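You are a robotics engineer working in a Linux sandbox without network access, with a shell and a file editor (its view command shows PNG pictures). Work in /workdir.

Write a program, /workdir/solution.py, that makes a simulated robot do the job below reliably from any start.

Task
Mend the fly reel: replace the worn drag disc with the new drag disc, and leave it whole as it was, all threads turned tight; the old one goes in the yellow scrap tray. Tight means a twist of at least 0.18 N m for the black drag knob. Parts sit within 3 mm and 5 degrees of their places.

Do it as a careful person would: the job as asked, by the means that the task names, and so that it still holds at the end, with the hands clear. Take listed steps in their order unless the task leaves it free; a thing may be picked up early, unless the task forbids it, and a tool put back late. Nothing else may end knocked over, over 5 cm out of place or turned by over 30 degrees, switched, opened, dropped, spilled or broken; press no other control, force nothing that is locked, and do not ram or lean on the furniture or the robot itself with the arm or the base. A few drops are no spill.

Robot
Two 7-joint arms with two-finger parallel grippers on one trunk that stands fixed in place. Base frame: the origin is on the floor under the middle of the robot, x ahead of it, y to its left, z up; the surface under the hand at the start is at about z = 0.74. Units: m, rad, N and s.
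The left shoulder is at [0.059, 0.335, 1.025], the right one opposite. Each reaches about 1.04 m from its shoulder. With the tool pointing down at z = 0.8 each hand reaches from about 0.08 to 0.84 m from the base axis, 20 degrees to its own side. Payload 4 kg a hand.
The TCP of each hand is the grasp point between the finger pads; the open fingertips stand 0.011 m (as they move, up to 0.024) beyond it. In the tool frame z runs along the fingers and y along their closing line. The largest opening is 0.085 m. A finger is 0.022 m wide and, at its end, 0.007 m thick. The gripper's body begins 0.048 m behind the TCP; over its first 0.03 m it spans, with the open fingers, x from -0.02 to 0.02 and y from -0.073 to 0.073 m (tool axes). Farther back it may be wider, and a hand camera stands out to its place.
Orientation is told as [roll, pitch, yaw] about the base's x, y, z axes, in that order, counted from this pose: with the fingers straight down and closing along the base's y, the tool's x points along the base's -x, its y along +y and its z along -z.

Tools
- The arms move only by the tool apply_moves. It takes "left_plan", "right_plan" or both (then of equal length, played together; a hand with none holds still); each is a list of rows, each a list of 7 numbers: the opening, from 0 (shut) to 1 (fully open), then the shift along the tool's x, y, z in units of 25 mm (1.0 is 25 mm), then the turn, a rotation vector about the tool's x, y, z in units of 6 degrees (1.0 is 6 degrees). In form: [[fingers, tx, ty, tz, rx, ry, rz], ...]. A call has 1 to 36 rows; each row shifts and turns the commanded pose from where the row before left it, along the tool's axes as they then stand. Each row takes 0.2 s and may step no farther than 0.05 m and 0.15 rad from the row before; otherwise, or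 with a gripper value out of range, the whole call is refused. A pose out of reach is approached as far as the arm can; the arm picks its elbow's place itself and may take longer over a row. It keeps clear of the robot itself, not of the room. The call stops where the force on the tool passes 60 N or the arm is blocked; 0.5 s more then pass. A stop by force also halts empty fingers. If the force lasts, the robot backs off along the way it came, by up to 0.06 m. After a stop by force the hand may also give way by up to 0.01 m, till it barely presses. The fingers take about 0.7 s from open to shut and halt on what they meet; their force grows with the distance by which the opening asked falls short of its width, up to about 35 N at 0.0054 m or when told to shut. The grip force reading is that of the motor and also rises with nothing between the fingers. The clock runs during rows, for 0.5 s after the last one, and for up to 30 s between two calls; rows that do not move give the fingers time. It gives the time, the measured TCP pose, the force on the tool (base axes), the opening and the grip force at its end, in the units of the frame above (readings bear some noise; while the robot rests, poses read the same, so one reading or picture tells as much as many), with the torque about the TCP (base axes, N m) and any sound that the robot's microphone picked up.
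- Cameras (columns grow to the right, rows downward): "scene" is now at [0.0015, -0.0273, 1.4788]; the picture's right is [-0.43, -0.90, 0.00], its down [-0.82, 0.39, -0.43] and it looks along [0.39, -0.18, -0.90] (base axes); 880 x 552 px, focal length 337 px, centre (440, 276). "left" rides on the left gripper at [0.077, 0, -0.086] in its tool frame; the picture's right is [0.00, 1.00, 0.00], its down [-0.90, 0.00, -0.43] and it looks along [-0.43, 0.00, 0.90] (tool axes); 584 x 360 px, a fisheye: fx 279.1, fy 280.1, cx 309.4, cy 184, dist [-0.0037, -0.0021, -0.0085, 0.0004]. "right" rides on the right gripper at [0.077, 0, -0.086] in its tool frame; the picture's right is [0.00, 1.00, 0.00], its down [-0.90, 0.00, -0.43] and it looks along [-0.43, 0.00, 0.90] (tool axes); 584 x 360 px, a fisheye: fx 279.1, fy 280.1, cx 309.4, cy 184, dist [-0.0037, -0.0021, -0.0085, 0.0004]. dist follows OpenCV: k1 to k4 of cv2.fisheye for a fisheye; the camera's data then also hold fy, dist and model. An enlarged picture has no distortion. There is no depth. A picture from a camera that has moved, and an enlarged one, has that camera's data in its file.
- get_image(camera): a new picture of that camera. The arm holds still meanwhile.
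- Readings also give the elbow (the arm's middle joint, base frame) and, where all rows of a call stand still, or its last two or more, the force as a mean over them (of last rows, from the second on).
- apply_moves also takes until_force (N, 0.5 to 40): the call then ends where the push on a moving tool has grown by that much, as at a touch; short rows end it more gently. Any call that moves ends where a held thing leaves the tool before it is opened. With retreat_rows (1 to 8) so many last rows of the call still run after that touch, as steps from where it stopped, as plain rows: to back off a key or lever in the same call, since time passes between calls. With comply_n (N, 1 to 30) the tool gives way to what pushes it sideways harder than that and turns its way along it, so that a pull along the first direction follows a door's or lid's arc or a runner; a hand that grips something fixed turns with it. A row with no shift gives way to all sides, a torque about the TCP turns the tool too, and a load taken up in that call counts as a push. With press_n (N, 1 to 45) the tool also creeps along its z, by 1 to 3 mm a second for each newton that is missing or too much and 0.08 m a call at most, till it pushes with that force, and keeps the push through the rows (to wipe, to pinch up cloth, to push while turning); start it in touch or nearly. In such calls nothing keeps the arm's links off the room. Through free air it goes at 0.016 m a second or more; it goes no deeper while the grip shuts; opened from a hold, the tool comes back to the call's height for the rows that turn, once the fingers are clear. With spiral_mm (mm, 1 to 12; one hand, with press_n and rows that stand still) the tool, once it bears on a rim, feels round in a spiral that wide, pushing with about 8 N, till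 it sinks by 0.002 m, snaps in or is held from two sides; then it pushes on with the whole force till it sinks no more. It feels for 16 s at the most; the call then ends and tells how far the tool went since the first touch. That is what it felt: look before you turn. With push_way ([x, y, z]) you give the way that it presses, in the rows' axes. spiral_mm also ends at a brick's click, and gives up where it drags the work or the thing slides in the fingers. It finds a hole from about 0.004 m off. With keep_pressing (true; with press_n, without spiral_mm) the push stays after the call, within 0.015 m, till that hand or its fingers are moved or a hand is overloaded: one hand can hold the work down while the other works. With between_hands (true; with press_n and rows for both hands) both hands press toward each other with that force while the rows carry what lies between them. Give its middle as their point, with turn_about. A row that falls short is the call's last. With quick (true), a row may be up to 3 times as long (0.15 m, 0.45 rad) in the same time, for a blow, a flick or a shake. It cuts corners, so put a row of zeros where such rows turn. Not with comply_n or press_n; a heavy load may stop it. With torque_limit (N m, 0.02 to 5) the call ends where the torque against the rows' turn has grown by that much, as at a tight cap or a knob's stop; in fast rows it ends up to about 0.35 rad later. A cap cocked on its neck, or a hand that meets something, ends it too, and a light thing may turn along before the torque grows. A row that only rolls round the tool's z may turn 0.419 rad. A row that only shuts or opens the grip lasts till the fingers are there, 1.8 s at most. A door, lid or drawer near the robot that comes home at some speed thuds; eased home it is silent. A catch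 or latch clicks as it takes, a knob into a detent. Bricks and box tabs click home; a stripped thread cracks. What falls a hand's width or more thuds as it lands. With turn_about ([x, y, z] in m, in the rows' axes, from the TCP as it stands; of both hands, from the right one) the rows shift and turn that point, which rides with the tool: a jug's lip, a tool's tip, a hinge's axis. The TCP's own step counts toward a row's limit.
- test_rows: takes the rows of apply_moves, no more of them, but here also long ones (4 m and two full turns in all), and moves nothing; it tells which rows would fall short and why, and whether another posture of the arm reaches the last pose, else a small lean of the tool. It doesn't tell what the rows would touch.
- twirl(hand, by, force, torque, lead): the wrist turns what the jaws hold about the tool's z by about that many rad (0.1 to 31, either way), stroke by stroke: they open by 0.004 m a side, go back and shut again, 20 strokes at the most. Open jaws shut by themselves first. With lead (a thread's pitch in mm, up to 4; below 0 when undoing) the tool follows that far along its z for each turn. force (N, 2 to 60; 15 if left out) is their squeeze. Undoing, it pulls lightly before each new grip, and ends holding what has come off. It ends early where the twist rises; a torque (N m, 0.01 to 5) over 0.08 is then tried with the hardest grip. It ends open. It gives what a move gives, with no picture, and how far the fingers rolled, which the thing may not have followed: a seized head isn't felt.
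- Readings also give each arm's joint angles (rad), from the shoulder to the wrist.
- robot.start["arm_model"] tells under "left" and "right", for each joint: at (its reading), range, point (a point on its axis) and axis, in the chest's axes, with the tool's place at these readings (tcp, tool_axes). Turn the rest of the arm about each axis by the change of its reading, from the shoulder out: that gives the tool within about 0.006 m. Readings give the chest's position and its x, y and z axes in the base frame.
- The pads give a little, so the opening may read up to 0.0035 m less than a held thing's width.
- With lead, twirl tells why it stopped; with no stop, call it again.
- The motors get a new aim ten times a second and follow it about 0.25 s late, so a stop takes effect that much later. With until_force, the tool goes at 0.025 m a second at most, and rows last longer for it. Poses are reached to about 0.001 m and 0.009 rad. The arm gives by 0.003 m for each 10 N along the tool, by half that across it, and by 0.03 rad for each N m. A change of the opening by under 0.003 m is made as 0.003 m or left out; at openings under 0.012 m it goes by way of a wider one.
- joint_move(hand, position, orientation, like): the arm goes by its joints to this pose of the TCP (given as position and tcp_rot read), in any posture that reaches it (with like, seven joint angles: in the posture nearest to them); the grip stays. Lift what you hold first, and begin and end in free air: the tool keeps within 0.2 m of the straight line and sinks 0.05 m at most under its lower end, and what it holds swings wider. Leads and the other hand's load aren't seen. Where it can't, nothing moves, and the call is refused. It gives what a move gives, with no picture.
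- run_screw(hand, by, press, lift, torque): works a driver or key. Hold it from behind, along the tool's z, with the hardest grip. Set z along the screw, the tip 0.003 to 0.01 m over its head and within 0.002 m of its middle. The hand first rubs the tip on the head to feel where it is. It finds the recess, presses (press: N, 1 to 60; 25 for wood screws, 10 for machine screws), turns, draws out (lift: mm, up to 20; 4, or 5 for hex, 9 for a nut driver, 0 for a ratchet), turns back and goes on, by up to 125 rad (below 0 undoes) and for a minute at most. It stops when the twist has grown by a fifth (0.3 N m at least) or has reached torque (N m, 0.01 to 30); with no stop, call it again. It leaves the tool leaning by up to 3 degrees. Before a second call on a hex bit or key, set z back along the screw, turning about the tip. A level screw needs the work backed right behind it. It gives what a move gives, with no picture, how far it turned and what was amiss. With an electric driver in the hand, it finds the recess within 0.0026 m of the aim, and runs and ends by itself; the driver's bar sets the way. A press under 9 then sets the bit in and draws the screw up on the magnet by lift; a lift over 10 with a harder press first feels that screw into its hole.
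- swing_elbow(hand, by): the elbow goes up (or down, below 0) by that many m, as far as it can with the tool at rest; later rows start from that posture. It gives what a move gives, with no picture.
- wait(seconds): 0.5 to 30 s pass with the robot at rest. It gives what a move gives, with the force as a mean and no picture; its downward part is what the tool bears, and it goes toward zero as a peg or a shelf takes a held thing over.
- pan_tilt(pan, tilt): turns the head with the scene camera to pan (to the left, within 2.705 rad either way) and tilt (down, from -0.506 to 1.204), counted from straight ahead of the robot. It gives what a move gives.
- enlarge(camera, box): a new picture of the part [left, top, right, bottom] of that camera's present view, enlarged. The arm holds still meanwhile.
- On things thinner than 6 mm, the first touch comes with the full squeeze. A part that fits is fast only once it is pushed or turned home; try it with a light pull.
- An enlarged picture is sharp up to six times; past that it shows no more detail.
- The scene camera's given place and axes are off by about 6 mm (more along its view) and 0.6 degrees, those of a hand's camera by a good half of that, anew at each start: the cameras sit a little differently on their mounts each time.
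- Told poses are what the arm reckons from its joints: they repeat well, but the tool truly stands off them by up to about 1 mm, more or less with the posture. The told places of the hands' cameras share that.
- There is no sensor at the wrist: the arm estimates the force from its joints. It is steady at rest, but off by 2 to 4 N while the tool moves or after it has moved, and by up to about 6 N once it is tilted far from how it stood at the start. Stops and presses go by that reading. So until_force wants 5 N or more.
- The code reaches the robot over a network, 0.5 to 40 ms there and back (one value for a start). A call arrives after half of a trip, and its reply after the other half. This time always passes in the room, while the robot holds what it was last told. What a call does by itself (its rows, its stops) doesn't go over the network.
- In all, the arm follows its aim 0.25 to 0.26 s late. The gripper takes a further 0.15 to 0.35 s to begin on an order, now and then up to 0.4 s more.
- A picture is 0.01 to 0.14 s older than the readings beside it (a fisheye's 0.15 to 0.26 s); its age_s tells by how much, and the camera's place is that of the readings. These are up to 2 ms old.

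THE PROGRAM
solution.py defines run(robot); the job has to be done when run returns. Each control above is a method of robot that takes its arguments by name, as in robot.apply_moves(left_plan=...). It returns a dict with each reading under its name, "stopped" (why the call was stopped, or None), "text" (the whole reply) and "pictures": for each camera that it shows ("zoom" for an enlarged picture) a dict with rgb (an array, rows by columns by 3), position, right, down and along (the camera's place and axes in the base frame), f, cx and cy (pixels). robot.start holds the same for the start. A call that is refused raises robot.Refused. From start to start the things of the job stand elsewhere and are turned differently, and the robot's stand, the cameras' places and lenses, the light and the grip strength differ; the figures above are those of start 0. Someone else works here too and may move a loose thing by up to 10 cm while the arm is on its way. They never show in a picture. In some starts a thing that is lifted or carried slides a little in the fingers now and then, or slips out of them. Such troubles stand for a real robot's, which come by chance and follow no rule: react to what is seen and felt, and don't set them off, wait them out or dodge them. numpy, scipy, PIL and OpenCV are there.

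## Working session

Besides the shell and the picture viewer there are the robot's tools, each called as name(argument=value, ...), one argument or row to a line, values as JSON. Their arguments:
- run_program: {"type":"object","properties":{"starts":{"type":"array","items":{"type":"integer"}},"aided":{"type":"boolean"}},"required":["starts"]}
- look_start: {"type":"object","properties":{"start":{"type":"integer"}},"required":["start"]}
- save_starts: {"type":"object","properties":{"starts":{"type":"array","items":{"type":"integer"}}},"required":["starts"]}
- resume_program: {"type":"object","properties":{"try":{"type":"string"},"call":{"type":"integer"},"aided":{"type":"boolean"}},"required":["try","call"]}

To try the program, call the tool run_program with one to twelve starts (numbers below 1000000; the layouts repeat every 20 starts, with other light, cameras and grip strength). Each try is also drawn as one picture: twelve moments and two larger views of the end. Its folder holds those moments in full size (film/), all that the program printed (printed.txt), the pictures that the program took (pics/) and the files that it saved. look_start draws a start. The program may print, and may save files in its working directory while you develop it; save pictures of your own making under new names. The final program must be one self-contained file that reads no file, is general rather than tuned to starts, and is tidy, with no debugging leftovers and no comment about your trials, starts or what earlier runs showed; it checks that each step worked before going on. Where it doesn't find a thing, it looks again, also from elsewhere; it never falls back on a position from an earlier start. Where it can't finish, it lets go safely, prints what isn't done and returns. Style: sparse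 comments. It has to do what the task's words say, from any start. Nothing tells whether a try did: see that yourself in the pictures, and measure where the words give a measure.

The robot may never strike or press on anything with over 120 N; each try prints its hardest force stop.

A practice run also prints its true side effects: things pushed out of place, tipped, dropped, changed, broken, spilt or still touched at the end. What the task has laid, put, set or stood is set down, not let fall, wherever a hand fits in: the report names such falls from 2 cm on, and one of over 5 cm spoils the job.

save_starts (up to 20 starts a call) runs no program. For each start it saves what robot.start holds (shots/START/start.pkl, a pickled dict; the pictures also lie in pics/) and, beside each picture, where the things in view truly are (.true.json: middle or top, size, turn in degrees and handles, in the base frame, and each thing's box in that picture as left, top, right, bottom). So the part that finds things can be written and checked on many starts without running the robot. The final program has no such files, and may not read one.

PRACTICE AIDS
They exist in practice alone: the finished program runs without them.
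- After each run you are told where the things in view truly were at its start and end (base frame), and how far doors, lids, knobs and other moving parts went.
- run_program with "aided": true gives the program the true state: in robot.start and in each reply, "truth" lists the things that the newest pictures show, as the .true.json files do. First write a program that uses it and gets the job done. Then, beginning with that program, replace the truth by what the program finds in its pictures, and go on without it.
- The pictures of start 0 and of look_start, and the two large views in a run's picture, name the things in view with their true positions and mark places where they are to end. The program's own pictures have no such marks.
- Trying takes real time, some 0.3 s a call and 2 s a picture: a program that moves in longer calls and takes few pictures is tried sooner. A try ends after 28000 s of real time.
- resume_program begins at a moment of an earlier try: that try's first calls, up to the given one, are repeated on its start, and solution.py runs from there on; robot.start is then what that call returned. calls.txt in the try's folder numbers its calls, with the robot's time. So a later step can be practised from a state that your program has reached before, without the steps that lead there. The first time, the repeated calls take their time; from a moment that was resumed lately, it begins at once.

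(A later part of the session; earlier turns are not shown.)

run_program(
  starts=[1,2,4,6],
  aided=true,
)

```text
start 1: the program ran to its end; ended at 624 s after 217 calls; force stops 0; side effects: none; picture: runs/010_start1/film.png
truly, at the start (base frame, m): fly reel frame middle [0.569, 0.061, 0.774], turned -62.0 degrees; new drag disc middle [0.619, 0.244, 0.761], turned -100.0 degrees; gold reel spool middle [0.557, 0.054, 0.794], turned -62.0 degrees; black drag knob middle [0.557, 0.054, 0.814], turned -62.0 degrees; worn tray top [0.692, -0.141, 0.744], turned -81.0 degrees; yellow scrap tray middle [0.692, -0.141, 0.751], turned -81.0 degrees; orange club t-shirt middle [0.739, -0.436, 0.779], its own corners (two of the hem, then the upper outer ends) [[0.642, -0.451, 0.746], [0.732, -0.469, 0.746], [0.812, -0.499, 0.745], [0.703, -0.354, 0.745]], the middle of its top edge [0.838, -0.399, 0.755], 21% lying open; reel parts board middle [0.664, 0.292, 0.751], turned -100.0 degrees; shirt basket middle [0.74, -0.44, 0.772], turned -90.0 degrees
truly, at the end (base frame, m): fly reel frame middle [0.569, 0.061, 0.774], turned -62.0 degrees; brass pressure plate middle [0.557, 0.054, 0.79], turned -62.0 degrees; gold reel spool middle [0.557, 0.054, 0.794], turned -69.0 degrees; black drag knob middle [0.557, 0.054, 0.814], turned -91.0 degrees; worn drag disc middle [0.457, -0.136, 0.744], turned -90.0 degrees; worn tray top [0.692, -0.141, 0.744], turned -81.0 degrees; yellow scrap tray middle [0.692, -0.141, 0.751], turned -81.0 degrees; reel parts board middle [0.663, 0.292, 0.751], turned -101.0 degrees; orange club t-shirt middle [0.739, -0.436, 0.779], its own corners (two of the hem, then the upper outer ends) [[0.642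, -0.451, 0.746], [0.732, -0.469, 0.746], [0.812, -0.499, 0.745], [0.703, -0.354, 0.745]], the middle of its top edge [0.838, -0.399, 0.755], 21% lying open; shirt basket middle [0.74, -0.44, 0.772], turned -90.0 degrees
7, 0.0, -2.649] w 0.0292 F [-0.6 -0.1 -1.2] Mz 0.0 q3,7 [ 0.208 -1.009]  {}
   in hand knob [0.0003 0.0002 0.0372] nominal 0.03699114163000071 tilt 0
go [0.526  0.0381 0.867 ] left t 427.3 p [0.5267 0.0375 0.8657] rot [0.002, -0.007, -2.653] w 0.0292 F [-1.   0.3  0.1] Mz 0.14 q3,7 [ 0.202 -0.92 ]  {}
   in hand knob [ 0.0008 -0.0004  0.0377] nominal 0.03699114163000071 tilt 0
go [0.5566 0.0541 0.8666] left t 428.2 p [0.5566 0.0546 0.8655] rot [0.0, -0.002, -2.651] w 0.0292 F [-1.3  0.2  0.2] Mz -0.04 q3,7 [ 0.206 -0.876]  {}
go [0.5566 0.0541 0.8547] left t 428.9 p [0.5559 0.0542 0.8547] rot [0.002, -0.002, -2.653] w 0.0292 F [-2.3  1.2  0.1] Mz -0.03 q3,7 [ 0.202 -0.874]  {}
go [0.5566 0.0541 0.8357] left t 431.0 p [0.5564 0.0539 0.8445] rot [0.002, -0.004, -2.653] w 0.0292 F [-1.3  0.6  2. ] Mz -0.08 q3,7 [ 0.199 -0.871] stopped in row 8 (left hand): the force on the tool changed by as much as was asked; the commanded pose now lies on the row's line, as far along as the tool got {}
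   seat error knob [-0.0002 -0.0002  0.0048]
twirl left t 482.2 p [0.5565 0.0538 0.8439] rot [0.005, 0.0, 0.047] w 0.0439 F [-0.2  0.5  0.1] Mz -0.07 q3,7 [-0.686  2.18 ]  {'fingers rolled': 13.003, 'strokes': 5}
go [0.5569 0.0546 0.8429] left t 482.9 p [0.5575 0.055  0.8428] rot [-0.003, 0.0, 0.047] w 0.0439 F [-1.5 -0.8  1.9] Mz -0.07 q3,7 [-0.691  2.185]  {}
twirl left t 543.6 p [0.557  0.0539 0.8422] rot [-0.002, 0.007, -0.38] w 0.0439 F [-0.9  0.8  0.2] Mz -0.06 q3,7 [-0.787  2.56 ]  {'fingers rolled': 13.003, 'strokes': 5}
go [0.5569 0.0546 0.8409] left t 544.3 p [0.5568 0.0539 0.8406] rot [0.002, -0.002, -0.382] w 0.0439 F [-0.2  0.1  0.4] Mz -0.06 q3,7 [-0.784  2.553]  {}
twirl left t 614.3 p [0.5566 0.0541 0.8398] rot [-0.005, 0.0, 1.03] w 0.0436 F [-1.3 -0.4 -1. ] Mz -0.05 q3,7 [-0.457  1.326] the twist at the wrist rose to the torque asked for {'fingers rolled': 11.798, 'strokes': 6}
go [0.5569 0.0546 0.87  ] left t 615.0 p [0.5565 0.0544 0.8701] rot [-0.005, 0.0, 1.031] w 0.0436 F [-1.5 -1.  -1.1] Mz 0.0 q3,7 [-0.471  1.342]  {}
go [0.5348 0.0428 0.901 ] left t 619.3 p [0.5344 0.0424 0.9006] rot [0.002, 0.0, -2.651] w 0.0436 F [ 0.1  0.6 -0.1] Mz -0.04 q3,7 [ 0.171 -0.942]  {}
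go [0.5347 0.0427 0.9009] left t 620.0 p [0.5346 0.0427 0.9002] rot [0.0, 0.0, -2.655] w 0.0436 F [ 0.   0.5 -0.2] Mz -0.06 q3,7 [ 0.169 -0.939]  {}
go [0.4  0.42 0.98] left t 623.7 p [0.4003 0.4188 0.9804] rot [-0.005, 0.0, -3.14] w 0.0436 F [-2.3 -0.2 -1.8] Mz -0.01 q3,7 [0.218 0.3  ]  {}

start 2: the program ran to its end; ended at 656 s after 234 calls; force stops 0; side effects: none; picture: runs/010_start2/film.png
truly, at the start (base frame, m): fly reel frame middle [0.672, 0.136, 0.774], turned -96.0 degrees; new drag disc middle [0.675, 0.29, 0.761], turned -90.0 degrees; gold reel spool middle [0.658, 0.138, 0.794], turned -96.0 degrees; black drag knob middle [0.658, 0.138, 0.814], turned -96.0 degrees; worn tray top [0.745, -0.088, 0.744], turned -121.0 degrees; yellow scrap tray middle [0.745, -0.088, 0.751], turned -121.0 degrees; reel parts board middle [0.71, 0.345, 0.751], turned -90.0 degrees; orange club t-shirt middle [0.789, -0.386, 0.779], its own corners (two of the hem, then the upper outer ends) [[0.692, -0.401, 0.746], [0.782, -0.419, 0.746], [0.862, -0.449, 0.745], [0.753, -0.304, 0.745]], the middle of its top edge [0.888, -0.349, 0.755], 21% lying open
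truly, at the end (base frame, m): fly reel frame middle [0.672, 0.136, 0.774], turned -96.0 degrees; brass pressure plate middle [0.658, 0.137, 0.79], turned -96.0 degrees; gold reel spool middle [0.658, 0.138, 0.794], turned -97.0 degrees; black drag knob middle [0.658, 0.138, 0.814], turned -130.0 degrees; worn drag disc middle [0.558, -0.053, 0.744], turned -100.0 degrees; worn tray top [0.745, -0.088, 0.744], turned -121.0 degrees; yellow scrap tray middle [0.745, -0.088, 0.751], turned -121.0 degrees; orange club t-shirt middle [0.789, -0.386, 0.779], its own corners (two of the hem, then the upper outer ends) [[0.692, -0.401, 0.746], [0.782, -0.419, 0.746], [0.862, -0.449, 0.745], [0.753, -0.304, 0.745]], the middle of its top edge [0.888, -0.349, 0.755], 21% lying open; shirt basket middle [0.79, -0.39, 0.772], turned -90.0 degrees; reel parts board middle [0.71, 0.345, 0.751], turned -90.0 degrees
] rot [-0.007, -0.002, 3.037] w 0.0292 F [-0.3  2.1 -0.2] Mz -0.17 q3,7 [ 0.028 -0.08 ]  {}
   in hand knob [0.0008 0.0014 0.0375] nominal 0.03699114163000071 tilt 0
go [0.6236 0.1411 0.867 ] left t 451.7 p [0.6234 0.1402 0.866 ] rot [0.0, -0.005, 3.037] w 0.0292 F [-1.   2.  -0.8] Mz 0.04 q3,7 [ 0.031 -0.201]  {}
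   in hand knob [-0.0001  0.0012  0.037 ] nominal 0.03699114163000071 tilt 0
go [0.6588 0.1386 0.8667] left t 452.8 p [0.6586 0.1385 0.8669] rot [0.002, -0.001, 3.037] w 0.0292 F [-0.3  1.7  1.4] Mz -0.01 q3,7 [ 0.031 -0.185]  {}
go [0.6588 0.1386 0.854 ] left t 453.5 p [0.6591 0.1385 0.8541] rot [0.0, 0.002, 3.036] w 0.0292 F [-0.6  1.5 -0.2] Mz -0.01 q3,7 [ 0.033 -0.185]  {}
go [0.6588 0.1386 0.835 ] left t 455.7 p [0.6579 0.1387 0.8448] rot [0.0, 0.002, 3.036] w 0.0292 F [-1.7  1.9 -0.4] Mz 0.07 q3,7 [ 0.033 -0.187] stopped in row 8 (left hand): the force on the tool changed by as much as was asked; the commanded pose now lies on the row's line, as far along as the tool got {}
   seat error knob [-0.0009  0.0001  0.0058]
twirl left t 517.3 p [0.658  0.139  0.8411] rot [0.007, 0.012, 2.594] w 0.044 F [-0.5  1.3  0.3] Mz -0.01 q3,7 [-0.061  0.22 ]  {'fingers rolled': 13.003, 'strokes': 6}
go [0.6584 0.1374 0.8429] left t 518.0 p [0.6585 0.1366 0.843 ] rot [0.006, -0.002, 2.594] w 0.044 F [-0.8  1.9 -0.5] Mz -0.03 q3,7 [-0.058  0.213]  {}
twirl left t 579.6 p [0.6581 0.1387 0.8404] rot [0.002, 0.0, 2.155] w 0.044 F [-1.   1.5 -0.1] Mz -0.04 q3,7 [-0.152  0.604]  {'fingers rolled': 13.003, 'strokes': 6}
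go [0.6584 0.1374 0.8409] left t 580.3 p [0.6581 0.1374 0.8413] rot [0.002, 0.0, 2.155] w 0.044 F [-1.   1.7 -0.5] Mz -0.06 q3,7 [-0.152  0.602]  {}
twirl left t 648.4 p [0.6582 0.1386 0.8392] rot [0.005, 0.009, 2.255] w 0.0436 F [-2.1  1.2 -0.5] Mz -0.06 q3,7 [-0.134  0.518] the twist at the wrist rose to the torque asked for {'fingers rolled': 12.008, 'strokes': 7}
go [0.6584 0.1374 0.87  ] left t 649.8 p [0.659  0.1382 0.8692] rot [0.0, 0.001, 2.255] w 0.0436 F [-1.3  0.5  1. ] Mz 0.06 q3,7 [-0.133  0.517]  {}
go [0.6335 0.14   0.901 ] left t 651.5 p [0.6337 0.1409 0.9   ] rot [0.002, 0.0, 3.039] w 0.0436 F [-0.3  1.1 -1.1] Mz -0.12 q3,7 [ 0.04  -0.192]  {}
go [0.6336 0.1403 0.9007] left t 653.0 p [0.6338 0.1404 0.9005] rot [0.002, -0.002, 3.035] w 0.0436 F [-0.2  1.6 -1.4] Mz -0.05 q3,7 [ 0.04 -0.19]  {}
go [0.4  0.42 0.98] left t 656.4 p [0.4004 0.4194 0.981 ] rot [0.0, -0.005, 3.14] w 0.0436 F [-1.9  1.1  0.5] Mz -0.02 q3,7 [0.14  0.291]  {}

start 4: the program crashed; ended at 37 s after 33 calls; force stops 0; side effects: none; picture: runs/010_start4/film.png
truly, at the start (base frame, m): fly reel frame middle [0.681, -0.021, 0.774], turned -80.0 degrees; new drag disc middle [0.675, 0.14, 0.761], turned -90.0 degrees; gold reel spool middle [0.667, -0.023, 0.794], turned -80.0 degrees; black drag knob middle [0.667, -0.023, 0.814], turned -80.0 degrees; worn tray top [0.743, -0.197, 0.744], turned -91.0 degrees; yellow scrap tray middle [0.743, -0.197, 0.751], turned -91.0 degrees; reel parts board middle [0.71, 0.195, 0.751], turned -90.0 degrees
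truly, at the end (base frame, m): fly reel frame middle [0.681, -0.021, 0.774], turned -80.0 degrees; new drag disc middle [0.675, 0.14, 0.761], turned -90.0 degrees; gold reel spool middle [0.667, -0.023, 0.794], turned -80.0 degrees; black drag knob middle [0.667, -0.023, 0.814], turned -80.0 degrees; worn tray top [0.743, -0.197, 0.744], turned -91.0 degrees; yellow scrap tray middle [0.743, -0.197, 0.751], turned -91.0 degrees; reel parts board middle [0.71, 0.195, 0.751], turned -90.0 degrees
n': 'row 1 (row 1: joint 6, 7 at its end (1 is at the shoulder); short by 0.02 m and 0.14 rad)'}
!!!! short
jaws 0.0000 right t 16.5 p [ 0.4628 -0.2807  0.9946] rot [-0.012, -0.003, 1.244] w 0.0 F [-0.7 -1.6  0.8] Mz 0.1 q3,7 [-2.115  3.067]  {}
go [ 0.667 -0.023  0.862] right t 17.3 p [ 0.4629 -0.2787  0.9934] rot [-0.012, -0.003, 1.244] w 0.0 F [-0.8 -1.3  0.5] Mz 0.07 q3,7 [-2.112  3.061]  {'right hand out of reach, approached as far as the arm can': 'row 1 (row 1: joint 6, 7 at its end (1 is at the shoulder); short by 0.022 m and 0.14 rad)'}
!!!! short
go [ 0.667 -0.023  0.84 ] right t 28.9 p [ 0.4607 -0.2422  0.9667] rot [-0.075, -0.009, 1.387] w 0.0 F [-0.2 -0.6 -0.4] Mz 0.16 q3,7 [-2.133  3.06 ]  {}
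!!!! short
go [ 0.667 -0.023  0.865] right t 29.7 p [ 0.4607 -0.2422  0.9667] rot [-0.075, -0.009, 1.387] w 0.0 F [-0.3 -0.6 -0.5] Mz 0.15 q3,7 [-2.133  3.06 ]  {'right hand out of reach, approached as far as the arm can': 'row 1 (row 1: joint 6, 7 at its end (1 is at the shoulder); short by 0.022 m and 0.14 rad)'}
!!!! short
jaws 0.0450 right t 31.0 p [ 0.4607 -0.2422  0.9667] rot [-0.075, -0.009, 1.387] w 0.0449 F [-0.3 -0.7 -0.5] Mz 0.15 q3,7 [-2.133  3.06 ]  {}
go [ 0.667 -0.023  0.839] right t 32.2 p [ 0.4712 -0.2288  0.9578] rot [-0.074, -0.009, 1.387] w 0.0449 F [ 0.2 -1.1 -0.4] Mz 0.21 q3,7 [-2.119  3.061]  {'right hand out of reach, approached as far as the arm can': 'row 3 (row 3: joint 6, 7 at its end (1 is at the shoulder); short by 0.01 m and 0.0 rad)'}
!!!! short
twirl right t 34.8 p [ 0.4712 -0.2289  0.9579] rot [-0.075, -0.009, 1.387] w 0.0 F [ 0.2 -1.1 -0.3] Mz 0.21 q3,7 [-2.119  3.061] the jaws are shut, and hold nothing {'fingers rolled': 0.0, 'strokes': 0}
go [ 0.4712 -0.2289  0.857 ] right t 36.9 p [ 0.4709 -0.2282  0.857 ] rot [0.003, -0.002, 1.386] w 0.0 F [-0.9 -1.  -1. ] Mz 0.1 q3,7 [-2.058  3.063]  {}
   in hand knob [-0.2376 -0.1552  0.055 ] nominal 0.03699114163000071 tilt 0
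Traceback (most recent call last):
  File "solution.py", line 230, in run
    Job(robot).work()
    ~~~~~~~~~~~~~~~^^
  File "solution.py", line 192, in work
    s.lift(a,"knob")
    ~~~~~~^^^^^^^^^^
  File "solution.py", line 120, in lift
    s.held(a,k)
    ~~~~~~^^^^^
  File "solution.py", line 126, in held
    raise Lost()
<run_path>.Lost

start 6: the program ran to its end; ended at 639 s after 218 calls; force stops 0; side effects: none; picture: runs/010_start6/film.png
truly, at the start (base frame, m): fly reel frame middle [0.549, -0.077, 0.774], turned -118.0 degrees; new drag disc middle [0.576, 0.088, 0.761], turned -90.0 degrees; gold reel spool middle [0.536, -0.07, 0.794], turned -118.0 degrees; black drag knob middle [0.536, -0.07, 0.814], turned -118.0 degrees; worn tray top [0.6, -0.282, 0.744], turned -110.0 degrees; reel parts board middle [0.611, 0.143, 0.751], turned -90.0 degrees; yellow scrap tray middle [0.6, -0.282, 0.751], turned -110.0 degrees
truly, at the end (base frame, m): fly reel frame middle [0.549, -0.077, 0.774], turned -118.0 degrees; brass pressure plate middle [0.537, -0.07, 0.79], turned -117.0 degrees; gold reel spool middle [0.536, -0.071, 0.794], turned -118.0 degrees; black drag knob middle [0.536, -0.07, 0.814], turned -154.0 degrees; worn drag disc middle [0.442, -0.25, 0.744], turned -91.0 degrees; worn tray top [0.6, -0.282, 0.744], turned -110.0 degrees; yellow scrap tray middle [0.6, -0.282, 0.751], turned -110.0 degrees; reel parts board middle [0.611, 0.143, 0.751], turned -90.0 degrees; orange club t-shirt middle [0.689, -0.586, 0.779], its own corners (two of the hem, then the upper outer ends) [[0.593, -0.601, 0.746], [0.682, -0.619, 0.746], [0.762, -0.649, 0.745], [0.653, -0.504, 0.745]], the middle of its top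 edge [0.788, -0.549, 0.755], 21% lying open; shirt basket middle [0.69, -0.59, 0.772], turned -90.0 degrees
5] rot [-0.004, 0.0, 2.653] w 0.0292 F [0.4 0.8 0. ] Mz 0.05 q3,7 [-1.189 -0.747] stopped in row 7 (left hand): the force on the tool changed by as much as was asked; the commanded pose now lies on the row's line, as far along as the tool got {'hardest press of base, trunk or arm so far': '104 N', 'stops so far': 1}
   seat error knob [-0.0006  0.001   0.0059]
twirl left t 497.6 p [ 0.5368 -0.07    0.8415] rot [0.014, 0.002, 2.224] w 0.044 F [ 0.3  0.8 -1.1] Mz 0.08 q3,7 [-0.346  0.058]  {'hardest press of base, trunk or arm so far': '104 N', 'stops so far': 1, 'fingers rolled': 13.003, 'strokes': 6}
go [ 0.5369 -0.0706  0.8429] left t 498.4 p [ 0.5364 -0.0705  0.8425] rot [0.002, 0.0, 2.224] w 0.044 F [-1.4  0.7 -0.2] Mz 0.05 q3,7 [-0.339  0.049]  {'hardest press of base, trunk or arm so far': '104 N', 'stops so far': 1}
twirl left t 560.2 p [ 0.5362 -0.07    0.8418] rot [-0.01, -0.014, 1.784] w 0.044 F [-1.   0.3 -0.5] Mz 0.16 q3,7 [-0.255  0.515]  {'hardest press of base, trunk or arm so far': '104 N', 'stops so far': 1, 'fingers rolled': 13.003, 'strokes': 6}
go [ 0.5369 -0.0706  0.8409] left t 561.0 p [ 0.5368 -0.0707  0.8407] rot [0.004, 0.002, 1.784] w 0.044 F [-0.2  0.6 -1.3] Mz 0.07 q3,7 [-0.265  0.527]  {'hardest press of base, trunk or arm so far': '104 N', 'stops so far': 1}
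twirl left t 631.3 p [ 0.5365 -0.0701  0.8401] rot [0.01, 0.0, 1.824] w 0.0436 F [-0.9  1.8 -1. ] Mz 0.06 q3,7 [-0.223  0.515] the twist at the wrist rose to the torque asked for {'hardest press of base, trunk or arm so far': '104 N', 'stops so far': 1, 'fingers rolled': 12.374, 'strokes': 7}
go [ 0.5369 -0.0706  0.87  ] left t 632.1 p [ 0.5369 -0.0704  0.8693] rot [0.002, 0.002, 1.824] w 0.0436 F [ 0.7  0.  -1.4] Mz 0.18 q3,7 [-0.225  0.517]  {'hardest press of base, trunk or arm so far': '104 N', 'stops so far': 1}
go [ 0.5148 -0.0588  0.901 ] left t 633.8 p [ 0.5152 -0.059   0.9016] rot [0.0, 0.001, 2.653] w 0.0436 F [-0.9 -0.1 -1.3] Mz -0.1 q3,7 [-0.038 -0.236]  {'hardest press of base, trunk or arm so far': '104 N', 'stops so far': 1}
go [ 0.5149 -0.0589  0.9012] left t 634.6 p [ 0.5155 -0.0593  0.9006] rot [0.0, 0.001, 2.653] w 0.0436 F [-1.3  0.5 -1.3] Mz -0.06 q3,7 [-0.04  -0.236]  {'hardest press of base, trunk or arm so far': '104 N', 'stops so far': 1}
go [0.4  0.42 0.98] left t 638.9 p [0.4001 0.419  0.98  ] rot [0.002, 0.003, 3.14] w 0.0436 F [-1.1  0.3 -1.6] Mz 0.01 q3,7 [0.216 0.314]  {'hardest press of base, trunk or arm so far': '104 N', 'stops so far': 1}
```

```bash
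cd /workdir; ls -la runs/01*/; grep -E '!!!!|main|in hand|seat error|twirl' runs/01[0-3]*/printed.txt | cut -c6-300
```

```text
runs/010_start1/:
total 67632
drwxr-xr-x  4 agent agent     4096 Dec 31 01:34 .
drwxr-xr-x 14 agent agent     4096 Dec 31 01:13 ..
-rw-r--r--  1 agent agent     4794 Jan  1  1970 calls.txt
drwxr-xr-x  2 agent agent     4096 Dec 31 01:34 film
-rw-r--r--  1 agent agent  1374417 Jan  1  1970 film.png
-rw-r--r--  1 agent agent 67807207 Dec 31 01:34 log.pkl
drwxr-xr-x  2 agent agent     4096 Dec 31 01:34 pics
-rw-r--r--  1 agent agent    27549 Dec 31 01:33 printed.txt
-rw-r--r--  1 agent agent    10904 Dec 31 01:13 solution.py

runs/010_start2/:
total 73652
drwxr-xr-x  4 agent agent     4096 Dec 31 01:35 .
drwxr-xr-x 14 agent agent     4096 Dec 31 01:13 ..
-rw-r--r--  1 agent agent     5186 Jan  1  1970 calls.txt
drwxr-xr-x  2 agent agent     4096 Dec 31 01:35 film
-rw-r--r--  1 agent agent  1297846 Jan  1  1970 film.png
-rw-r--r--  1 agent agent 74045352 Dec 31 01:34 log.pkl
drwxr-xr-x  2 agent agent     4096 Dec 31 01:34 pics
-rw-r--r--  1 agent agent    29041 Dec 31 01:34 printed.txt
-rw-r--r--  1 agent agent    10904 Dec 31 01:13 solution.py

runs/010_start4/:
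total 11156
drwxr-xr-x  4 agent agent     4096 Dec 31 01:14 .
drwxr-xr-x 14 agent agent     4096 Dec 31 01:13 ..
-rw-r--r--  1 agent agent      670 Jan  1  1970 calls.txt
drwxr-xr-x  2 agent agent     4096 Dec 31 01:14 film
-rw-r--r--  1 agent agent  1047084 Jan  1  1970 film.png
-rw-r--r--  1 agent agent 10330825 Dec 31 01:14 log.pkl
drwxr-xr-x  2 agent agent     4096 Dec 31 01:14 pics
-rw-r--r--  1 agent agent     4787 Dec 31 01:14 printed.txt
-rw-r--r--  1 agent agent    10904 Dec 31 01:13 solution.py

runs/010_start6/:
total 69196
drwxr-xr-x  4 agent agent     4096 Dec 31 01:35 .
drwxr-xr-x 14 agent agent     4096 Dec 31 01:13 ..
-rw-r--r--  1 agent agent     4820 Jan  1  1970 calls.txt
drwxr-xr-x  2 agent agent     4096 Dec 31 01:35 film
-rw-r--r--  1 agent agent  1315658 Jan  1  1970 film.png
-rw-r--r--  1 agent agent 69459816 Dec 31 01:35 log.pkl
drwxr-xr-x  2 agent agent     4096 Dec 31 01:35 pics
-rw-r--r--  1 agent agent    34872 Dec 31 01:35 printed.txt
-rw-r--r--  1 agent agent    10904 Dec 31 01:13 solution.py
010_start1/printed.txt:!!!! short
010_start1/printed.txt:main left 0.5950002100839966
010_start1/printed.txt:twirl left t 94.5 p [0.5565 0.0544 0.8409] rot [-0.019, 0.007, -0.378] w 0.0439 F [-1.1 -0.5  0.1] Mz -0.11 q3,7 [ 0.567 -2.911]  {'fingers rolled': -11.694, 'strokes': 5}
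010_start1/printed.txt:twirl left t 166.7 p [0.5562 0.0546 0.8435] rot [-0.005, 0.008, -0.379] w 0.0439 F [-1.3 -0.7  0.1] Mz -0.03 q3,7 [ 0.654 -2.88 ]  {'fingers rolled': -12.566, 'strokes': 5}
010_start1/printed.txt:twirl left t 238.4 p [0.5567 0.054  0.8458] rot [-0.002, -0.002, -0.382] w 0.0439 F [-1.5 -0.3  0.3] Mz 0.0 q3,7 [ 0.681 -2.868]  {'fingers rolled': -12.566, 'strokes': 5}
010_start1/printed.txt:twirl left t 258.7 p [0.5559 0.0545 0.851 ] rot [0.0, -0.005, -0.382] w 0.0292 F [-0.8  0.7 -0.2] Mz -0.19 q3,7 [ 0.686 -2.866] it has come off its thread and is still held {'fingers rolled': -3.142, 'strokes': 2}
010_start1/printed.txt:   in hand knob [0.0001 0.0003 0.0378] nominal 0.03699114163000071 tilt 0
010_start1/printed.txt:   in hand knob [0.0004 0.0007 0.0381] nominal 0.03699114163000071 tilt 0
010_start1/printed.txt:   in hand spool [0.0001 0.0002 0.0249] nominal 0.026135861936350167 tilt 0
010_start1/printed.txt:   in hand spool [0.0003 0.0003 0.026 ] nominal 0.026135861936350167 tilt 1
010_start1/printed.txt:   in hand plate [-0.0001  0.0003  0.0244] nominal 0.02419417894745908 tilt 0
010_start1/printed.txt:   in hand plate [-0.0003  0.0001  0.0245] nominal 0.02419417894745908 tilt 0
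010_start1/printed.txt:   in hand worn [ 0.0008 -0.0001  0.024 ] nominal 0.023542595462732657 tilt 0
010_start1/printed.txt:   in hand worn [ 0.0005 -0.0002  0.0233] nominal 0.023542595462732657 tilt 0
010_start1/printed.txt:!!!! short
010_start1/printed.txt:!!!! short
010_start1/printed.txt:!!!! short
010_start1/printed.txt:   in hand worn [-0.1152  0.0051  0.1025] nominal 0.023542595462732657 tilt 0
010_start1/printed.txt:!!!! lost worn
010_start1/printed.txt:!!!! short
010_start1/printed.txt:!!!! short
010_start1/printed.txt:!!!! short
010_start1/printed.txt:!!!! short
010_start1/printed.txt:   in hand worn [-0.1135 -0.004   0.1023] nominal 0.023542595462732657 tilt 0
010_start1/printed.txt:!!!! lost worn
010_start1/printed.txt:!!!! short
010_start1/printed.txt:!!!! short
010_start1/printed.txt:!!!! short
010_start1/printed.txt:!!!! short
010_start1/printed.txt:   in hand worn [-0.1105 -0.0096  0.1033] nominal 0.023542595462732657 tilt 0
010_start1/printed.txt:!!!! lost worn
010_start1/printed.txt:!!!! short
010_start1/printed.txt:!!!! short
010_start1/printed.txt:   in hand new [0.0006 0.0004 0.0236] nominal 0.023542595462732657 tilt 0
010_start1/printed.txt:   in hand new [0.0008 0.0005 0.0242] nominal 0.023542595462732657 tilt 0
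010_start1/printed.txt:!!!! short
010_start1/printed.txt:   seat error new [-0.0003 -0.0001 -0.0003]
010_start1/printed.txt:!!!! short
010_start1/printed.txt:   in hand plate [-0.0007  0.0007  0.0246] nominal 0.02419417894745908 tilt 0
010_start1/printed.txt:   in hand plate [-0.0006 -0.0003  0.024 ] nominal 0.02419417894745908 tilt 0
010_start1/printed.txt:   seat error plate [0.0001 0.0006 0.0004]
010_start1/printed.txt:   in hand spool [-0.0011  0.0004  0.0256] nominal 0.026135861936350167 tilt 0
010_start1/printed.txt:   in hand spool [-0.001  -0.0002  0.0256] nominal 0.026135861936350167 tilt 0
010_start1/printed.txt:   seat error spool [ 0.0002 -0.0003 -0.0002]
010_start1/printed.txt:   in hand knob [0.0003 0.0002 0.0372] nominal 0.03699114163000071 tilt 0
010_start1/printed.txt:   in hand knob [ 0.0008 -0.0004  0.0377] nominal 0.03699114163000071 tilt 0
010_start1/printed.txt:   seat error knob [-0.0002 -0.0002  0.0048]
010_start1/printed.txt:twirl left t 482.2 p [0.5565 0.0538 0.8439] rot [0.005, 0.0, 0.047] w 0.0439 F [-0.2  0.5  0.1] Mz -0.07 q3,7 [-0.686  2.18 ]  {'fingers rolled': 13.003, 'strokes': 5}
010_start1/printed.txt:twirl left t 543.6 p [0.557  0.0539 0.8422] rot [-0.002, 0.007, -0.38] w 0.0439 F [-0.9  0.8  0.2] Mz -0.06 q3,7 [-0.787  2.56 ]  {'fingers rolled': 13.003, 'strokes': 5}
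010_start1/printed.txt:twirl left t 614.3 p [0.5566 0.0541 0.8398] rot [-0.005, 0.0, 1.03] w 0.0436 F [-1.3 -0.4 -1. ] Mz -0.05 q3,7 [-0.457  1.326] the twist at the wrist rose to the torque asked for {'fingers rolled': 11.798, 'strokes': 6}
010_start2/printed.txt:!!!! short
010_start2/printed.txt:main left 0.6516672847396898
010_start2/printed.txt:twirl left t 103.9 p [0.6583 0.1389 0.843 ] rot [-0.018, 0.002, -0.279] w 0.044 F [-0.4  1.7  0.2] Mz 0.07 q3,7 [ 0.717 -2.812]  {'fingers rolled': -12.409, 'strokes': 6}
010_start2/printed.txt:twirl left t 176.4 p [0.6586 0.1386 0.8455] rot [-0.001, -0.002, -0.276] w 0.044 F [-1.   1.3  1.5] Mz -0.04 q3,7 [ 0.653 -2.857]  {'fingers rolled': -12.566, 'strokes': 5}
010_start2/printed.txt:twirl left t 247.9 p [0.6588 0.1385 0.8464] rot [0.007, -0.009, -0.276] w 0.044 F [-0.4  1.7  1. ] Mz -0.05 q3,7 [ 0.641 -2.866]  {'fingers rolled': -12.566, 'strokes': 5}
010_start2/printed.txt:twirl left t 267.9 p [0.658  0.1387 0.8505] rot [0.003, -0.002, -0.276] w 0.0292 F [-1.2  2.5  0.8] Mz -0.16 q3,7 [ 0.637 -2.869] it has come off its thread and is still held {'fingers rolled': -3.142, 'strokes': 2}
010_start2/printed.txt:   in hand knob [ 0.0005 -0.0014  0.0384] nominal 0.03699114163000071 tilt 0
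010_start2/printed.txt:   in hand knob [0.0003 0.0009 0.0372] nominal 0.03699114163000071 tilt 0
010_start2/printed.txt:   in hand spool [0.0004 0.0015 0.0262] nominal 0.026135861936350167 tilt 1
010_start2/printed.txt:   in hand spool [0.0005 0.0005 0.0258] nominal 0.026135861936350167 tilt 1
010_start2/printed.txt:   in hand plate [-0.0001  0.001   0.0243] nominal 0.02419417894745908 tilt 0
010_start2/printed.txt:   in hand plate [-0.0005  0.0004  0.0243] nominal 0.02419417894745908 tilt 0
010_start2/printed.txt:!!!! stopped in row 3 (left hand): the held thing left the tool; the commanded pose is now the measured one
010_start2/printed.txt:   in hand worn [-0.0002 -0.0009  0.0671] nominal 0.023542595462732657 tilt 0
010_start2/printed.txt:!!!! lost worn
010_start2/printed.txt:   in hand worn [-0.0008  0.0012  0.0236] nominal 0.023542595462732657 tilt 0
010_start2/printed.txt:   in hand worn [-0.0011  0.0004  0.0235] nominal 0.023542595462732657 tilt 0
010_start2/printed.txt:!!!! short
010_start2/printed.txt:!!!! short
010_start2/printed.txt:!!!! short
010_start2/printed.txt:   in hand worn [-0.1963 -0.0306  0.1027] nominal 0.023542595462732657 tilt 0
010_start2/printed.txt:!!!! lost worn
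010_start2/printed.txt:!!!! short
010_start2/printed.txt:!!!! short
010_start2/printed.txt:!!!! short
010_start2/printed.txt:!!!! short
010_start2/printed.txt:   in hand worn [-0.1964 -0.053   0.1026] nominal 0.023542595462732657 tilt 0
010_start2/printed.txt:!!!! lost worn
010_start2/printed.txt:!!!! short
010_start2/printed.txt:!!!! short
010_start2/printed.txt:!!!! short
010_start2/printed.txt:!!!! short
010_start2/printed.txt:   in hand worn [-0.191  -0.059   0.1032] nominal 0.023542595462732657 tilt 0
010_start2/printed.txt:!!!! lost worn
010_start2/printed.txt:!!!! short
010_start2/printed.txt:!!!! short
010_start2/printed.txt:   in hand new [0.0012 0.0012 0.0232] nominal 0.023542595462732657 tilt 0
010_start2/printed.txt:   in hand new [0.0003 0.0003 0.0237] nominal 0.023542595462732657 tilt 0
010_start2/printed.txt:   seat error new [-0.0004  0.0005 -0.0003]
010_start2/printed.txt:   in hand plate [0.0003 0.001  0.0239] nominal 0.02419417894745908 tilt 0
010_start2/printed.txt:   in hand plate [0.0006 0.0005 0.0243] nominal 0.02419417894745908 tilt 0
010_start2/printed.txt:   seat error plate [ 0.0002  0.0001 -0.0002]
010_start2/printed.txt:   in hand spool [0.0007 0.0012 0.0254] nominal 0.026135861936350167 tilt 0
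010_start2/printed.txt:   in hand spool [0.0005 0.0016 0.0257] nominal 0.026135861936350167 tilt 0
010_start2/printed.txt:   seat error spool [ 0.     -0.0005 -0.0003]
010_start2/printed.txt:   in hand knob [0.0008 0.0014 0.0375] nominal 0.03699114163000071 tilt 0
010_start2/printed.txt:   in hand knob [-0.0001  0.0012  0.037 ] nominal 0.03699114163000071 tilt 0
010_start2/printed.txt:   seat error knob [-0.0009  0.0001  0.0058]
010_start2/printed.txt:twirl left t 517.3 p [0.658  0.139  0.8411] rot [0.007, 0.012, 2.594] w 0.044 F [-0.5  1.3  0.3] Mz -0.01 q3,7 [-0.061  0.22 ]  {'fingers rolled': 13.003, 'strokes': 6}
010_start2/printed.txt:twirl left t 579.6 p [0.6581 0.1387 0.8404] rot [0.002, 0.0, 2.155] w 0.044 F [-1.   1.5 -0.1] Mz -0.04 q3,7 [-0.152  0.604]  {'fingers rolled': 13.003, 'strokes': 6}
010_start2/printed.txt:twirl left t 648.4 p [0.6582 0.1386 0.8392] rot [0.005, 0.009, 2.255] w 0.0436 F [-2.1  1.2 -0.5] Mz -0.06 q3,7 [-0.134  0.518] the twist at the wrist rose to the torque asked for {'fingers rolled': 12.008, 'strokes': 7}
010_start4/printed.txt:!!!! short
010_start4/printed.txt:main right 0.7028998861857926
010_start4/printed.txt:!!!! short
010_start4/printed.txt:!!!! short
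010_start4/printed.txt:!!!! short
010_start4/printed.txt:!!!! short
010_start4/printed.txt:!!!! short
010_start4/printed.txt:!!!! short
010_start4/printed.txt:!!!! short
010_start4/printed.txt:!!!! short
010_start4/printed.txt:!!!! short
010_start4/printed.txt:twirl right t 34.8 p [ 0.4712 -0.2289  0.9579] rot [-0.075, -0.009, 1.387] w 0.0 F [ 0.2 -1.1 -0.3] Mz 0.21 q3,7 [-2.119  3.061] the jaws are shut, and hold nothing {'fingers rolled': 0.0, 'strokes': 0}
010_start4/printed.txt:   in hand knob [-0.2376 -0.1552  0.055 ] nominal 0.03699114163000071 tilt 0
010_start4/printed.txt:  File "<frozen runpy>", line 203, in _run_module_as_main
010_start6/printed.txt:!!!! short
010_start6/printed.txt:main left 0.6470040571742963
010_start6/printed.txt:twirl left t 109.0 p [ 0.536  -0.0701  0.8419] rot [-0.007, 0.009, 3.086] w 0.044 F [-0.5  0.3 -0.7] Mz -0.02 q3,7 [-0.091 -0.7  ]  {'fingers rolled': -13.003, 'strokes': 6}
010_start6/printed.txt:twirl left t 184.8 p [ 0.5363 -0.0702  0.8444] rot [-0.011, -0.004, -2.765] w 0.044 F [-0.7  0.6  0. ] Mz 0.0 q3,7 [ 0.079 -1.037]  {'fingers rolled': -13.003, 'strokes': 6}
010_start6/printed.txt:twirl left t 258.0 p [ 0.536  -0.0701  0.8526] rot [-0.005, 0.01, -2.328] w 0.0292 F [-1.1  1.3 -1.2] Mz -0.15 q3,7 [ 0.204 -1.419] it has come off its thread and is still held {'fingers rolled': -13.003, 'strokes': 6}
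010_start6/printed.txt:   in hand knob [-0.0001  0.0005  0.0387] nominal 0.03699114163000071 tilt 1
010_start6/printed.txt:   in hand knob [-0.0002 -0.      0.0394] nominal 0.03699114163000071 tilt 1
010_start6/printed.txt:   in hand spool [-0.0001  0.0001  0.0263] nominal 0.026135861936350167 tilt 1
010_start6/printed.txt:   in hand spool [-0.0005  0.0002  0.0259] nominal 0.026135861936350167 tilt 1
010_start6/printed.txt:   in hand plate [0.0009 0.0002 0.024 ] nominal 0.02419417894745908 tilt 0
010_start6/printed.txt:   in hand plate [0.0004 0.0003 0.0237] nominal 0.02419417894745908 tilt 0
010_start6/printed.txt:   in hand worn [-0.0002  0.0008  0.0233] nominal 0.023542595462732657 tilt 0
010_start6/printed.txt:!!!! short
010_start6/printed.txt:   in hand worn [-0.0002  0.0003  0.0232] nominal 0.023542595462732657 tilt 0
010_start6/printed.txt:!!!! short
010_start6/printed.txt:!!!! short
010_start6/printed.txt:!!!! short
010_start6/printed.txt:!!!! short
010_start6/printed.txt:!!!! stopped in row 17 (left hand): the arm was blocked (upper arm on something outside); the commanded pose is now the measured one
010_start6/printed.txt:!!!! short
010_start6/printed.txt:!!!! moved worn [ 0.436 -0.26   0.74 ] [ 0.442 -0.25   0.74 ] 0 -91.0
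010_start6/printed.txt:!!!! short
010_start6/printed.txt:!!!! short
010_start6/printed.txt:!!!! short
010_start6/printed.txt:   in hand worn [-0.0473 -0.0103  0.1026] nominal 0.023542595462732657 tilt 0
010_start6/printed.txt:!!!! lost worn
010_start6/printed.txt:!!!! short
010_start6/printed.txt:!!!! short
010_start6/printed.txt:!!!! short
010_start6/printed.txt:!!!! short
010_start6/printed.txt:   in hand worn [-0.0471 -0.0165  0.1038] nominal 0.023542595462732657 tilt 0
010_start6/printed.txt:!!!! lost worn
010_start6/printed.txt:!!!! short
010_start6/printed.txt:!!!! short
010_start6/printed.txt:!!!! short
010_start6/printed.txt:!!!! short
010_start6/printed.txt:   in hand worn [-0.0447 -0.0197  0.1035] nominal 0.023542595462732657 tilt 0
010_start6/printed.txt:!!!! lost worn
010_start6/printed.txt:!!!! short
010_start6/printed.txt:!!!! short
010_start6/printed.txt:   in hand new [-0.0003  0.0002  0.0241] nominal 0.023542595462732657 tilt 0
010_start6/printed.txt:   in hand new [-0.0006  0.0009  0.0232] nominal 0.023542595462732657 tilt 0
010_start6/printed.txt:   seat error new [-0.0004 -0.      0.0005]
010_start6/printed.txt:   in hand plate [0.0013 0.     0.0242] nominal 0.02419417894745908 tilt 0
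010_start6/printed.txt:   in hand plate [0.0018 0.0006 0.0228] nominal 0.02419417894745908 tilt 0
010_start6/printed.txt:   seat error plate [ 0.0002 -0.0002  0.0011]
010_start6/printed.txt:   in hand spool [-0.0003  0.0004  0.0255] nominal 0.026135861936350167 tilt 0
010_start6/printed.txt:   in hand spool [ 0.0009 -0.0007  0.0265] nominal 0.026135861936350167 tilt 0
010_start6/printed.txt:   seat error spool [ 0.0005  0.0003 -0.0008]
010_start6/printed.txt:   in hand knob [ 0.0012 -0.0003  0.0367] nominal 0.03699114163000071 tilt 0
010_start6/printed.txt:   in hand knob [ 0.0005 -0.0001  0.0366] nominal 0.03699114163000071 tilt 0
010_start6/printed.txt:   seat error knob [-0.0006  0.001   0.0059]
010_start6/printed.txt:twirl left t 497.6 p [ 0.5368 -0.07    0.8415] rot [0.014, 0.002, 2.224] w 0.044 F [ 0.3  0.8 -1.1] Mz 0.08 q3,7 [-0.346  0.058]  {'hardest press of base, trunk or arm so far': '104 N', 'stops so far': 1, 'fingers rolled': 13.003, 'strokes': 6}
010_start6/printed.txt:twirl left t 560.2 p [ 0.5362 -0.07    0.8418] rot [-0.01, -0.014, 1.784] w 0.044 F [-1.   0.3 -0.5] Mz 0.16 q3,7 [-0.255  0.515]  {'hardest press of base, trunk or arm so far': '104 N', 'stops so far': 1, 'fingers rolled': 13.003, 'strokes': 6}
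010_start6/printed.txt:twirl left t 631.3 p [ 0.5365 -0.0701  0.8401] rot [0.01, 0.0, 1.824] w 0.0436 F [-0.9  1.8 -1. ] Mz 0.06 q3,7 [-0.223  0.515] the twist at the wrist rose to the torque asked for {'hardest press of base, trunk or arm so far': '104 N', 'stops so far': 1, 'fingers rolled': 
```

```bash
cd /workdir; df -h . | tail -1; grep -n -B12 -A2 "arm was blocked" runs/010_start6/printed.txt | head -16 | cut -c1-330; head -8 runs/010_start6/printed.txt | cut -c1-260; echo; grep -B4 -A2 "held thing left" runs/010_start2/printed.txt | cut -c1-200 | head -8; grep -B1 "short" runs/010_start1/printed.txt | grep left | cut -c1-200
```

```text
/dev/vda        252G  1.8G   80G   3% /
64-go [ 0.436  -0.26    0.8438] left t 307.4 p [ 0.4542 -0.2257  0.8432] rot [0.0, 0.002, 3.054] w 0.042 F [ 0.1  0.1 -1.2] Mz -0.1 q3,7 [ 0.    -0.866]  {'left hand out of reach, approached as far as the arm can': 'row 6 (row 6: the arm would meet the other arm; short by 0.009 m and 0.017 rad)'}
65-!!!! short
66-   in hand worn [-0.0002  0.0003  0.0232] nominal 0.023542595462732657 tilt 0
67-go [ 0.4362 -0.2597  0.7712] left t 310.5 p [ 0.4481 -0.2362  0.8195] rot [-0.002, 0.002, 3.081] w 0.042 F [-1.1  0.  -0.9] Mz -0.03 q3,7 [-1.025 -1.225]  {'left hand out of reach, approached as far as the arm can': 'row 2 (row 2: the arm would meet the other arm; short by 0.027 m and 0.035 rad)'}
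68-!!!! short
69-go [ 0.4362 -0.2597  0.7572] left t 318.2 p [ 0.4423 -0.25    0.7838] rot [-0.004, 0.0, 3.115] w 0.042 F [ 0.4  0.6 -1.2] Mz 0.03 q3,7 [-1.1   -1.279]  {}
70-!!!! short
71-jaws 0.0540 left t 319.4 p [ 0.4423 -0.2501  0.7838] rot [-0.004, 0.0, 3.115] w 0.054 F [ 0.3  0.6 -0.9] Mz 0.02 q3,7 [-1.1   -1.279]  {}
72-go [ 0.4423 -0.25    0.87  ] left t 320.1 p [ 0.4423 -0.25    0.7838] rot [-0.004, 0.0, 3.115] w 0.054 F [ 0.4  0.6 -0.9] Mz 0.04 q3,7 [-1.1   -1.279]  {'left hand out of reach, approached as far as the arm can': 'row 1 (row 1: the arm would meet the other arm; short by 0.029 m and 0.0 rad)'}
73-!!!! short
74-go [ 0.4423 -0.25    0.9   ] left t 320.8 p [ 0.4423 -0.25    0.7838] rot [-0.004, 0.0, 3.115] w 0.054 F [ 0.4  0.5 -1. ] Mz 0.03 q3,7 [-1.1   -1.279]  {'left hand out of reach, approached as far as the arm can': 'row 1 (row 1: the arm would meet the other arm; short by 0.029 m and 0.0 rad)'}
75-!!!! short
76:go [0.4  0.42 0.98] left t 325.4 p [0.4067 0.2513 0.9305] rot [-0.004, 0.005, 3.103] w 0.054 F [-1.4  1.2 -0.8] Mz 0.0 q3,7 [-1.548 -1.112] stopped in row 17 (left hand): the arm was blocked (upper arm on something outside); the commanded pose is now the measured one {'the left upper arm leant on something, up to 105 N': '', 
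77:!!!! stopped in row 17 (left hand): the arm was blocked (upper arm on something outside); the commanded pose is now the measured one
78-jaws 0.0580 right t 326.6 p [ 0.4422 -0.3269  1.0514] rot [0.002, 0.0, 1.096] w 0.0584 F [0.7 0.6 0.8] Mz 0.06 q3,7 [-2.128  3.061]  {'hardest press of base, trunk or arm so far': '104 N', 'stops so far': 1}
79-go [ 0.411 -0.26   0.86 ] right t 327.3 p [ 0.4421 -0.3254  1.0502] rot [0.002, 0.0, 1.105] w 0.0584 F [-0.1 -0.2  1.5] Mz 0.09 q3,7 [-2.128  3.067]  {'right hand out of reach, approached as far as the arm can': 'row 1 (row 1: joint 6, 7 at its end (1 is at the shoulder); short by 0.012 m and 0.122 rad)', 'hardest press of ba
go [0.5119 0.1832 1.0466] left t 1.9 p [0.512  0.183  1.0467] rot [0.0, 0.0, 0.004] w 0.0852 F [-0.1  0.1 -0.1] Mz -0.02 q3,7 [-1.103  2.372]  {}
go [0.4  0.42 0.98] left t 7.0 p [0.3995 0.4202 0.98  ] rot [0.002, -0.001, 3.141] w 0.0852 F [ 0.7 -0.2 -1. ] Mz 0.02 q3,7 [-0.363  0.175]  {}
go [ 0.4659 -0.2795  1.0888] right t 7.7 p [ 0.4659 -0.2795  1.0888] rot [0.0, 0.002, 0.003] w 0.0852 F [-0.4  0.4  0.8] Mz 0.05 q3,7 [-1.328  2.531]  {}
go [ 0.4  -0.42  0.98] right t 10.0 p [ 0.443  -0.3279  1.0512] rot [0.0, -0.002, 1.095] w 0.0852 F [1.4 0.9 1.7] Mz 0.15 q3,7 [-2.133  3.061]  {'right hand out of reach, approached as far as the arm can': 'row 9 (row 9: joint 6, 7 at its end (1 is at the shou
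!!!! short
main left 0.6470040571742963
go [ 0.5139 -0.0583  0.877 ] left t 13.9 p [ 0.5143 -0.0591  0.8761] rot [0.0, 0.002, 2.651] w 0.0852 F [ 0.5  1.2 -1. ] Mz 0.0 q3,7 [-0.485 -0.464]  {}
go [ 0.5254 -0.087   0.87  ] left t 16.7 p [ 0.5255 -0.087   0.87  ] rot [-0.002, 0.002, -2.128] w 0.0852 F [-0.2  1.3 -1.2] Mz -0.03 q3,7 [-0.129 -1.805]  {}

go [0.6331 0.1406 0.861 ] left t 314.5 p [0.6335 0.1399 0.8616] rot [0.002, 0.002, 3.037] w 0.058 F [-0.9  2.2  0.8] Mz -0.06 q3,7 [-0.051 -0.239]  {}
go [0.658  0.138  0.8305] left t 315.4 p [0.6579 0.1371 0.8305] rot [0.002, 0.0, 3.039] w 0.058 F [-0.6  2.7  1. ] Mz -0.14 q3,7 [-0.045 -0.229]  {}
go [0.658  0.138  0.8005] left t 317.1 p [0.6575 0.1369 0.8006] rot [0.0, 0.0, 3.037] w 0.058 F [ 0.6  1.6 -0.7] Mz 0.01 q3,7 [-0.044 -0.23 ]  {}
jaws 0.0000 left t 318.9 p [0.6577 0.1382 0.8011] rot [-0.005, 0.0, 3.033] w 0.042 F [0.5 3.6 0.1] Mz -0.01 q3,7 [-0.042 -0.23 ]  {}
go [0.6579 0.1377 0.8435] left t 320.1 p [0.6578 0.137  0.8441] rot [-0.002, 0.004, 3.031] w 0.0296 F [ 0.2  0.5 -0.9] Mz -0.09 q3,7 [-0.044 -0.225] stopped in row 3 (left hand): the held thing left t
!!!! stopped in row 3 (left hand): the held thing left the tool; the commanded pose is now the measured one
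   in hand worn [-0.0002 -0.0009  0.0671] nominal 0.023542595462732657 tilt 0
!!!! lost worn
go [0.556  0.0546 0.7972] left t 375.3 p [0.5557 0.0545 0.8009] rot [0.002, 0.0, -2.655] w 0.0412 F [-2.2 -1.9  6.3] Mz -0.1 q3,7 [ 0.236 -0.829]  {}
go [0.5557 0.0545 0.87  ] left t 378.5 p [0.5558 0.0544 0.866 ] rot [0.002, 0.0, -2.653] w 0.054 F [ 0.1 -0.3  0.4] Mz -0.11 q3,7 [ 0.253 -0.85 ]  {}
```

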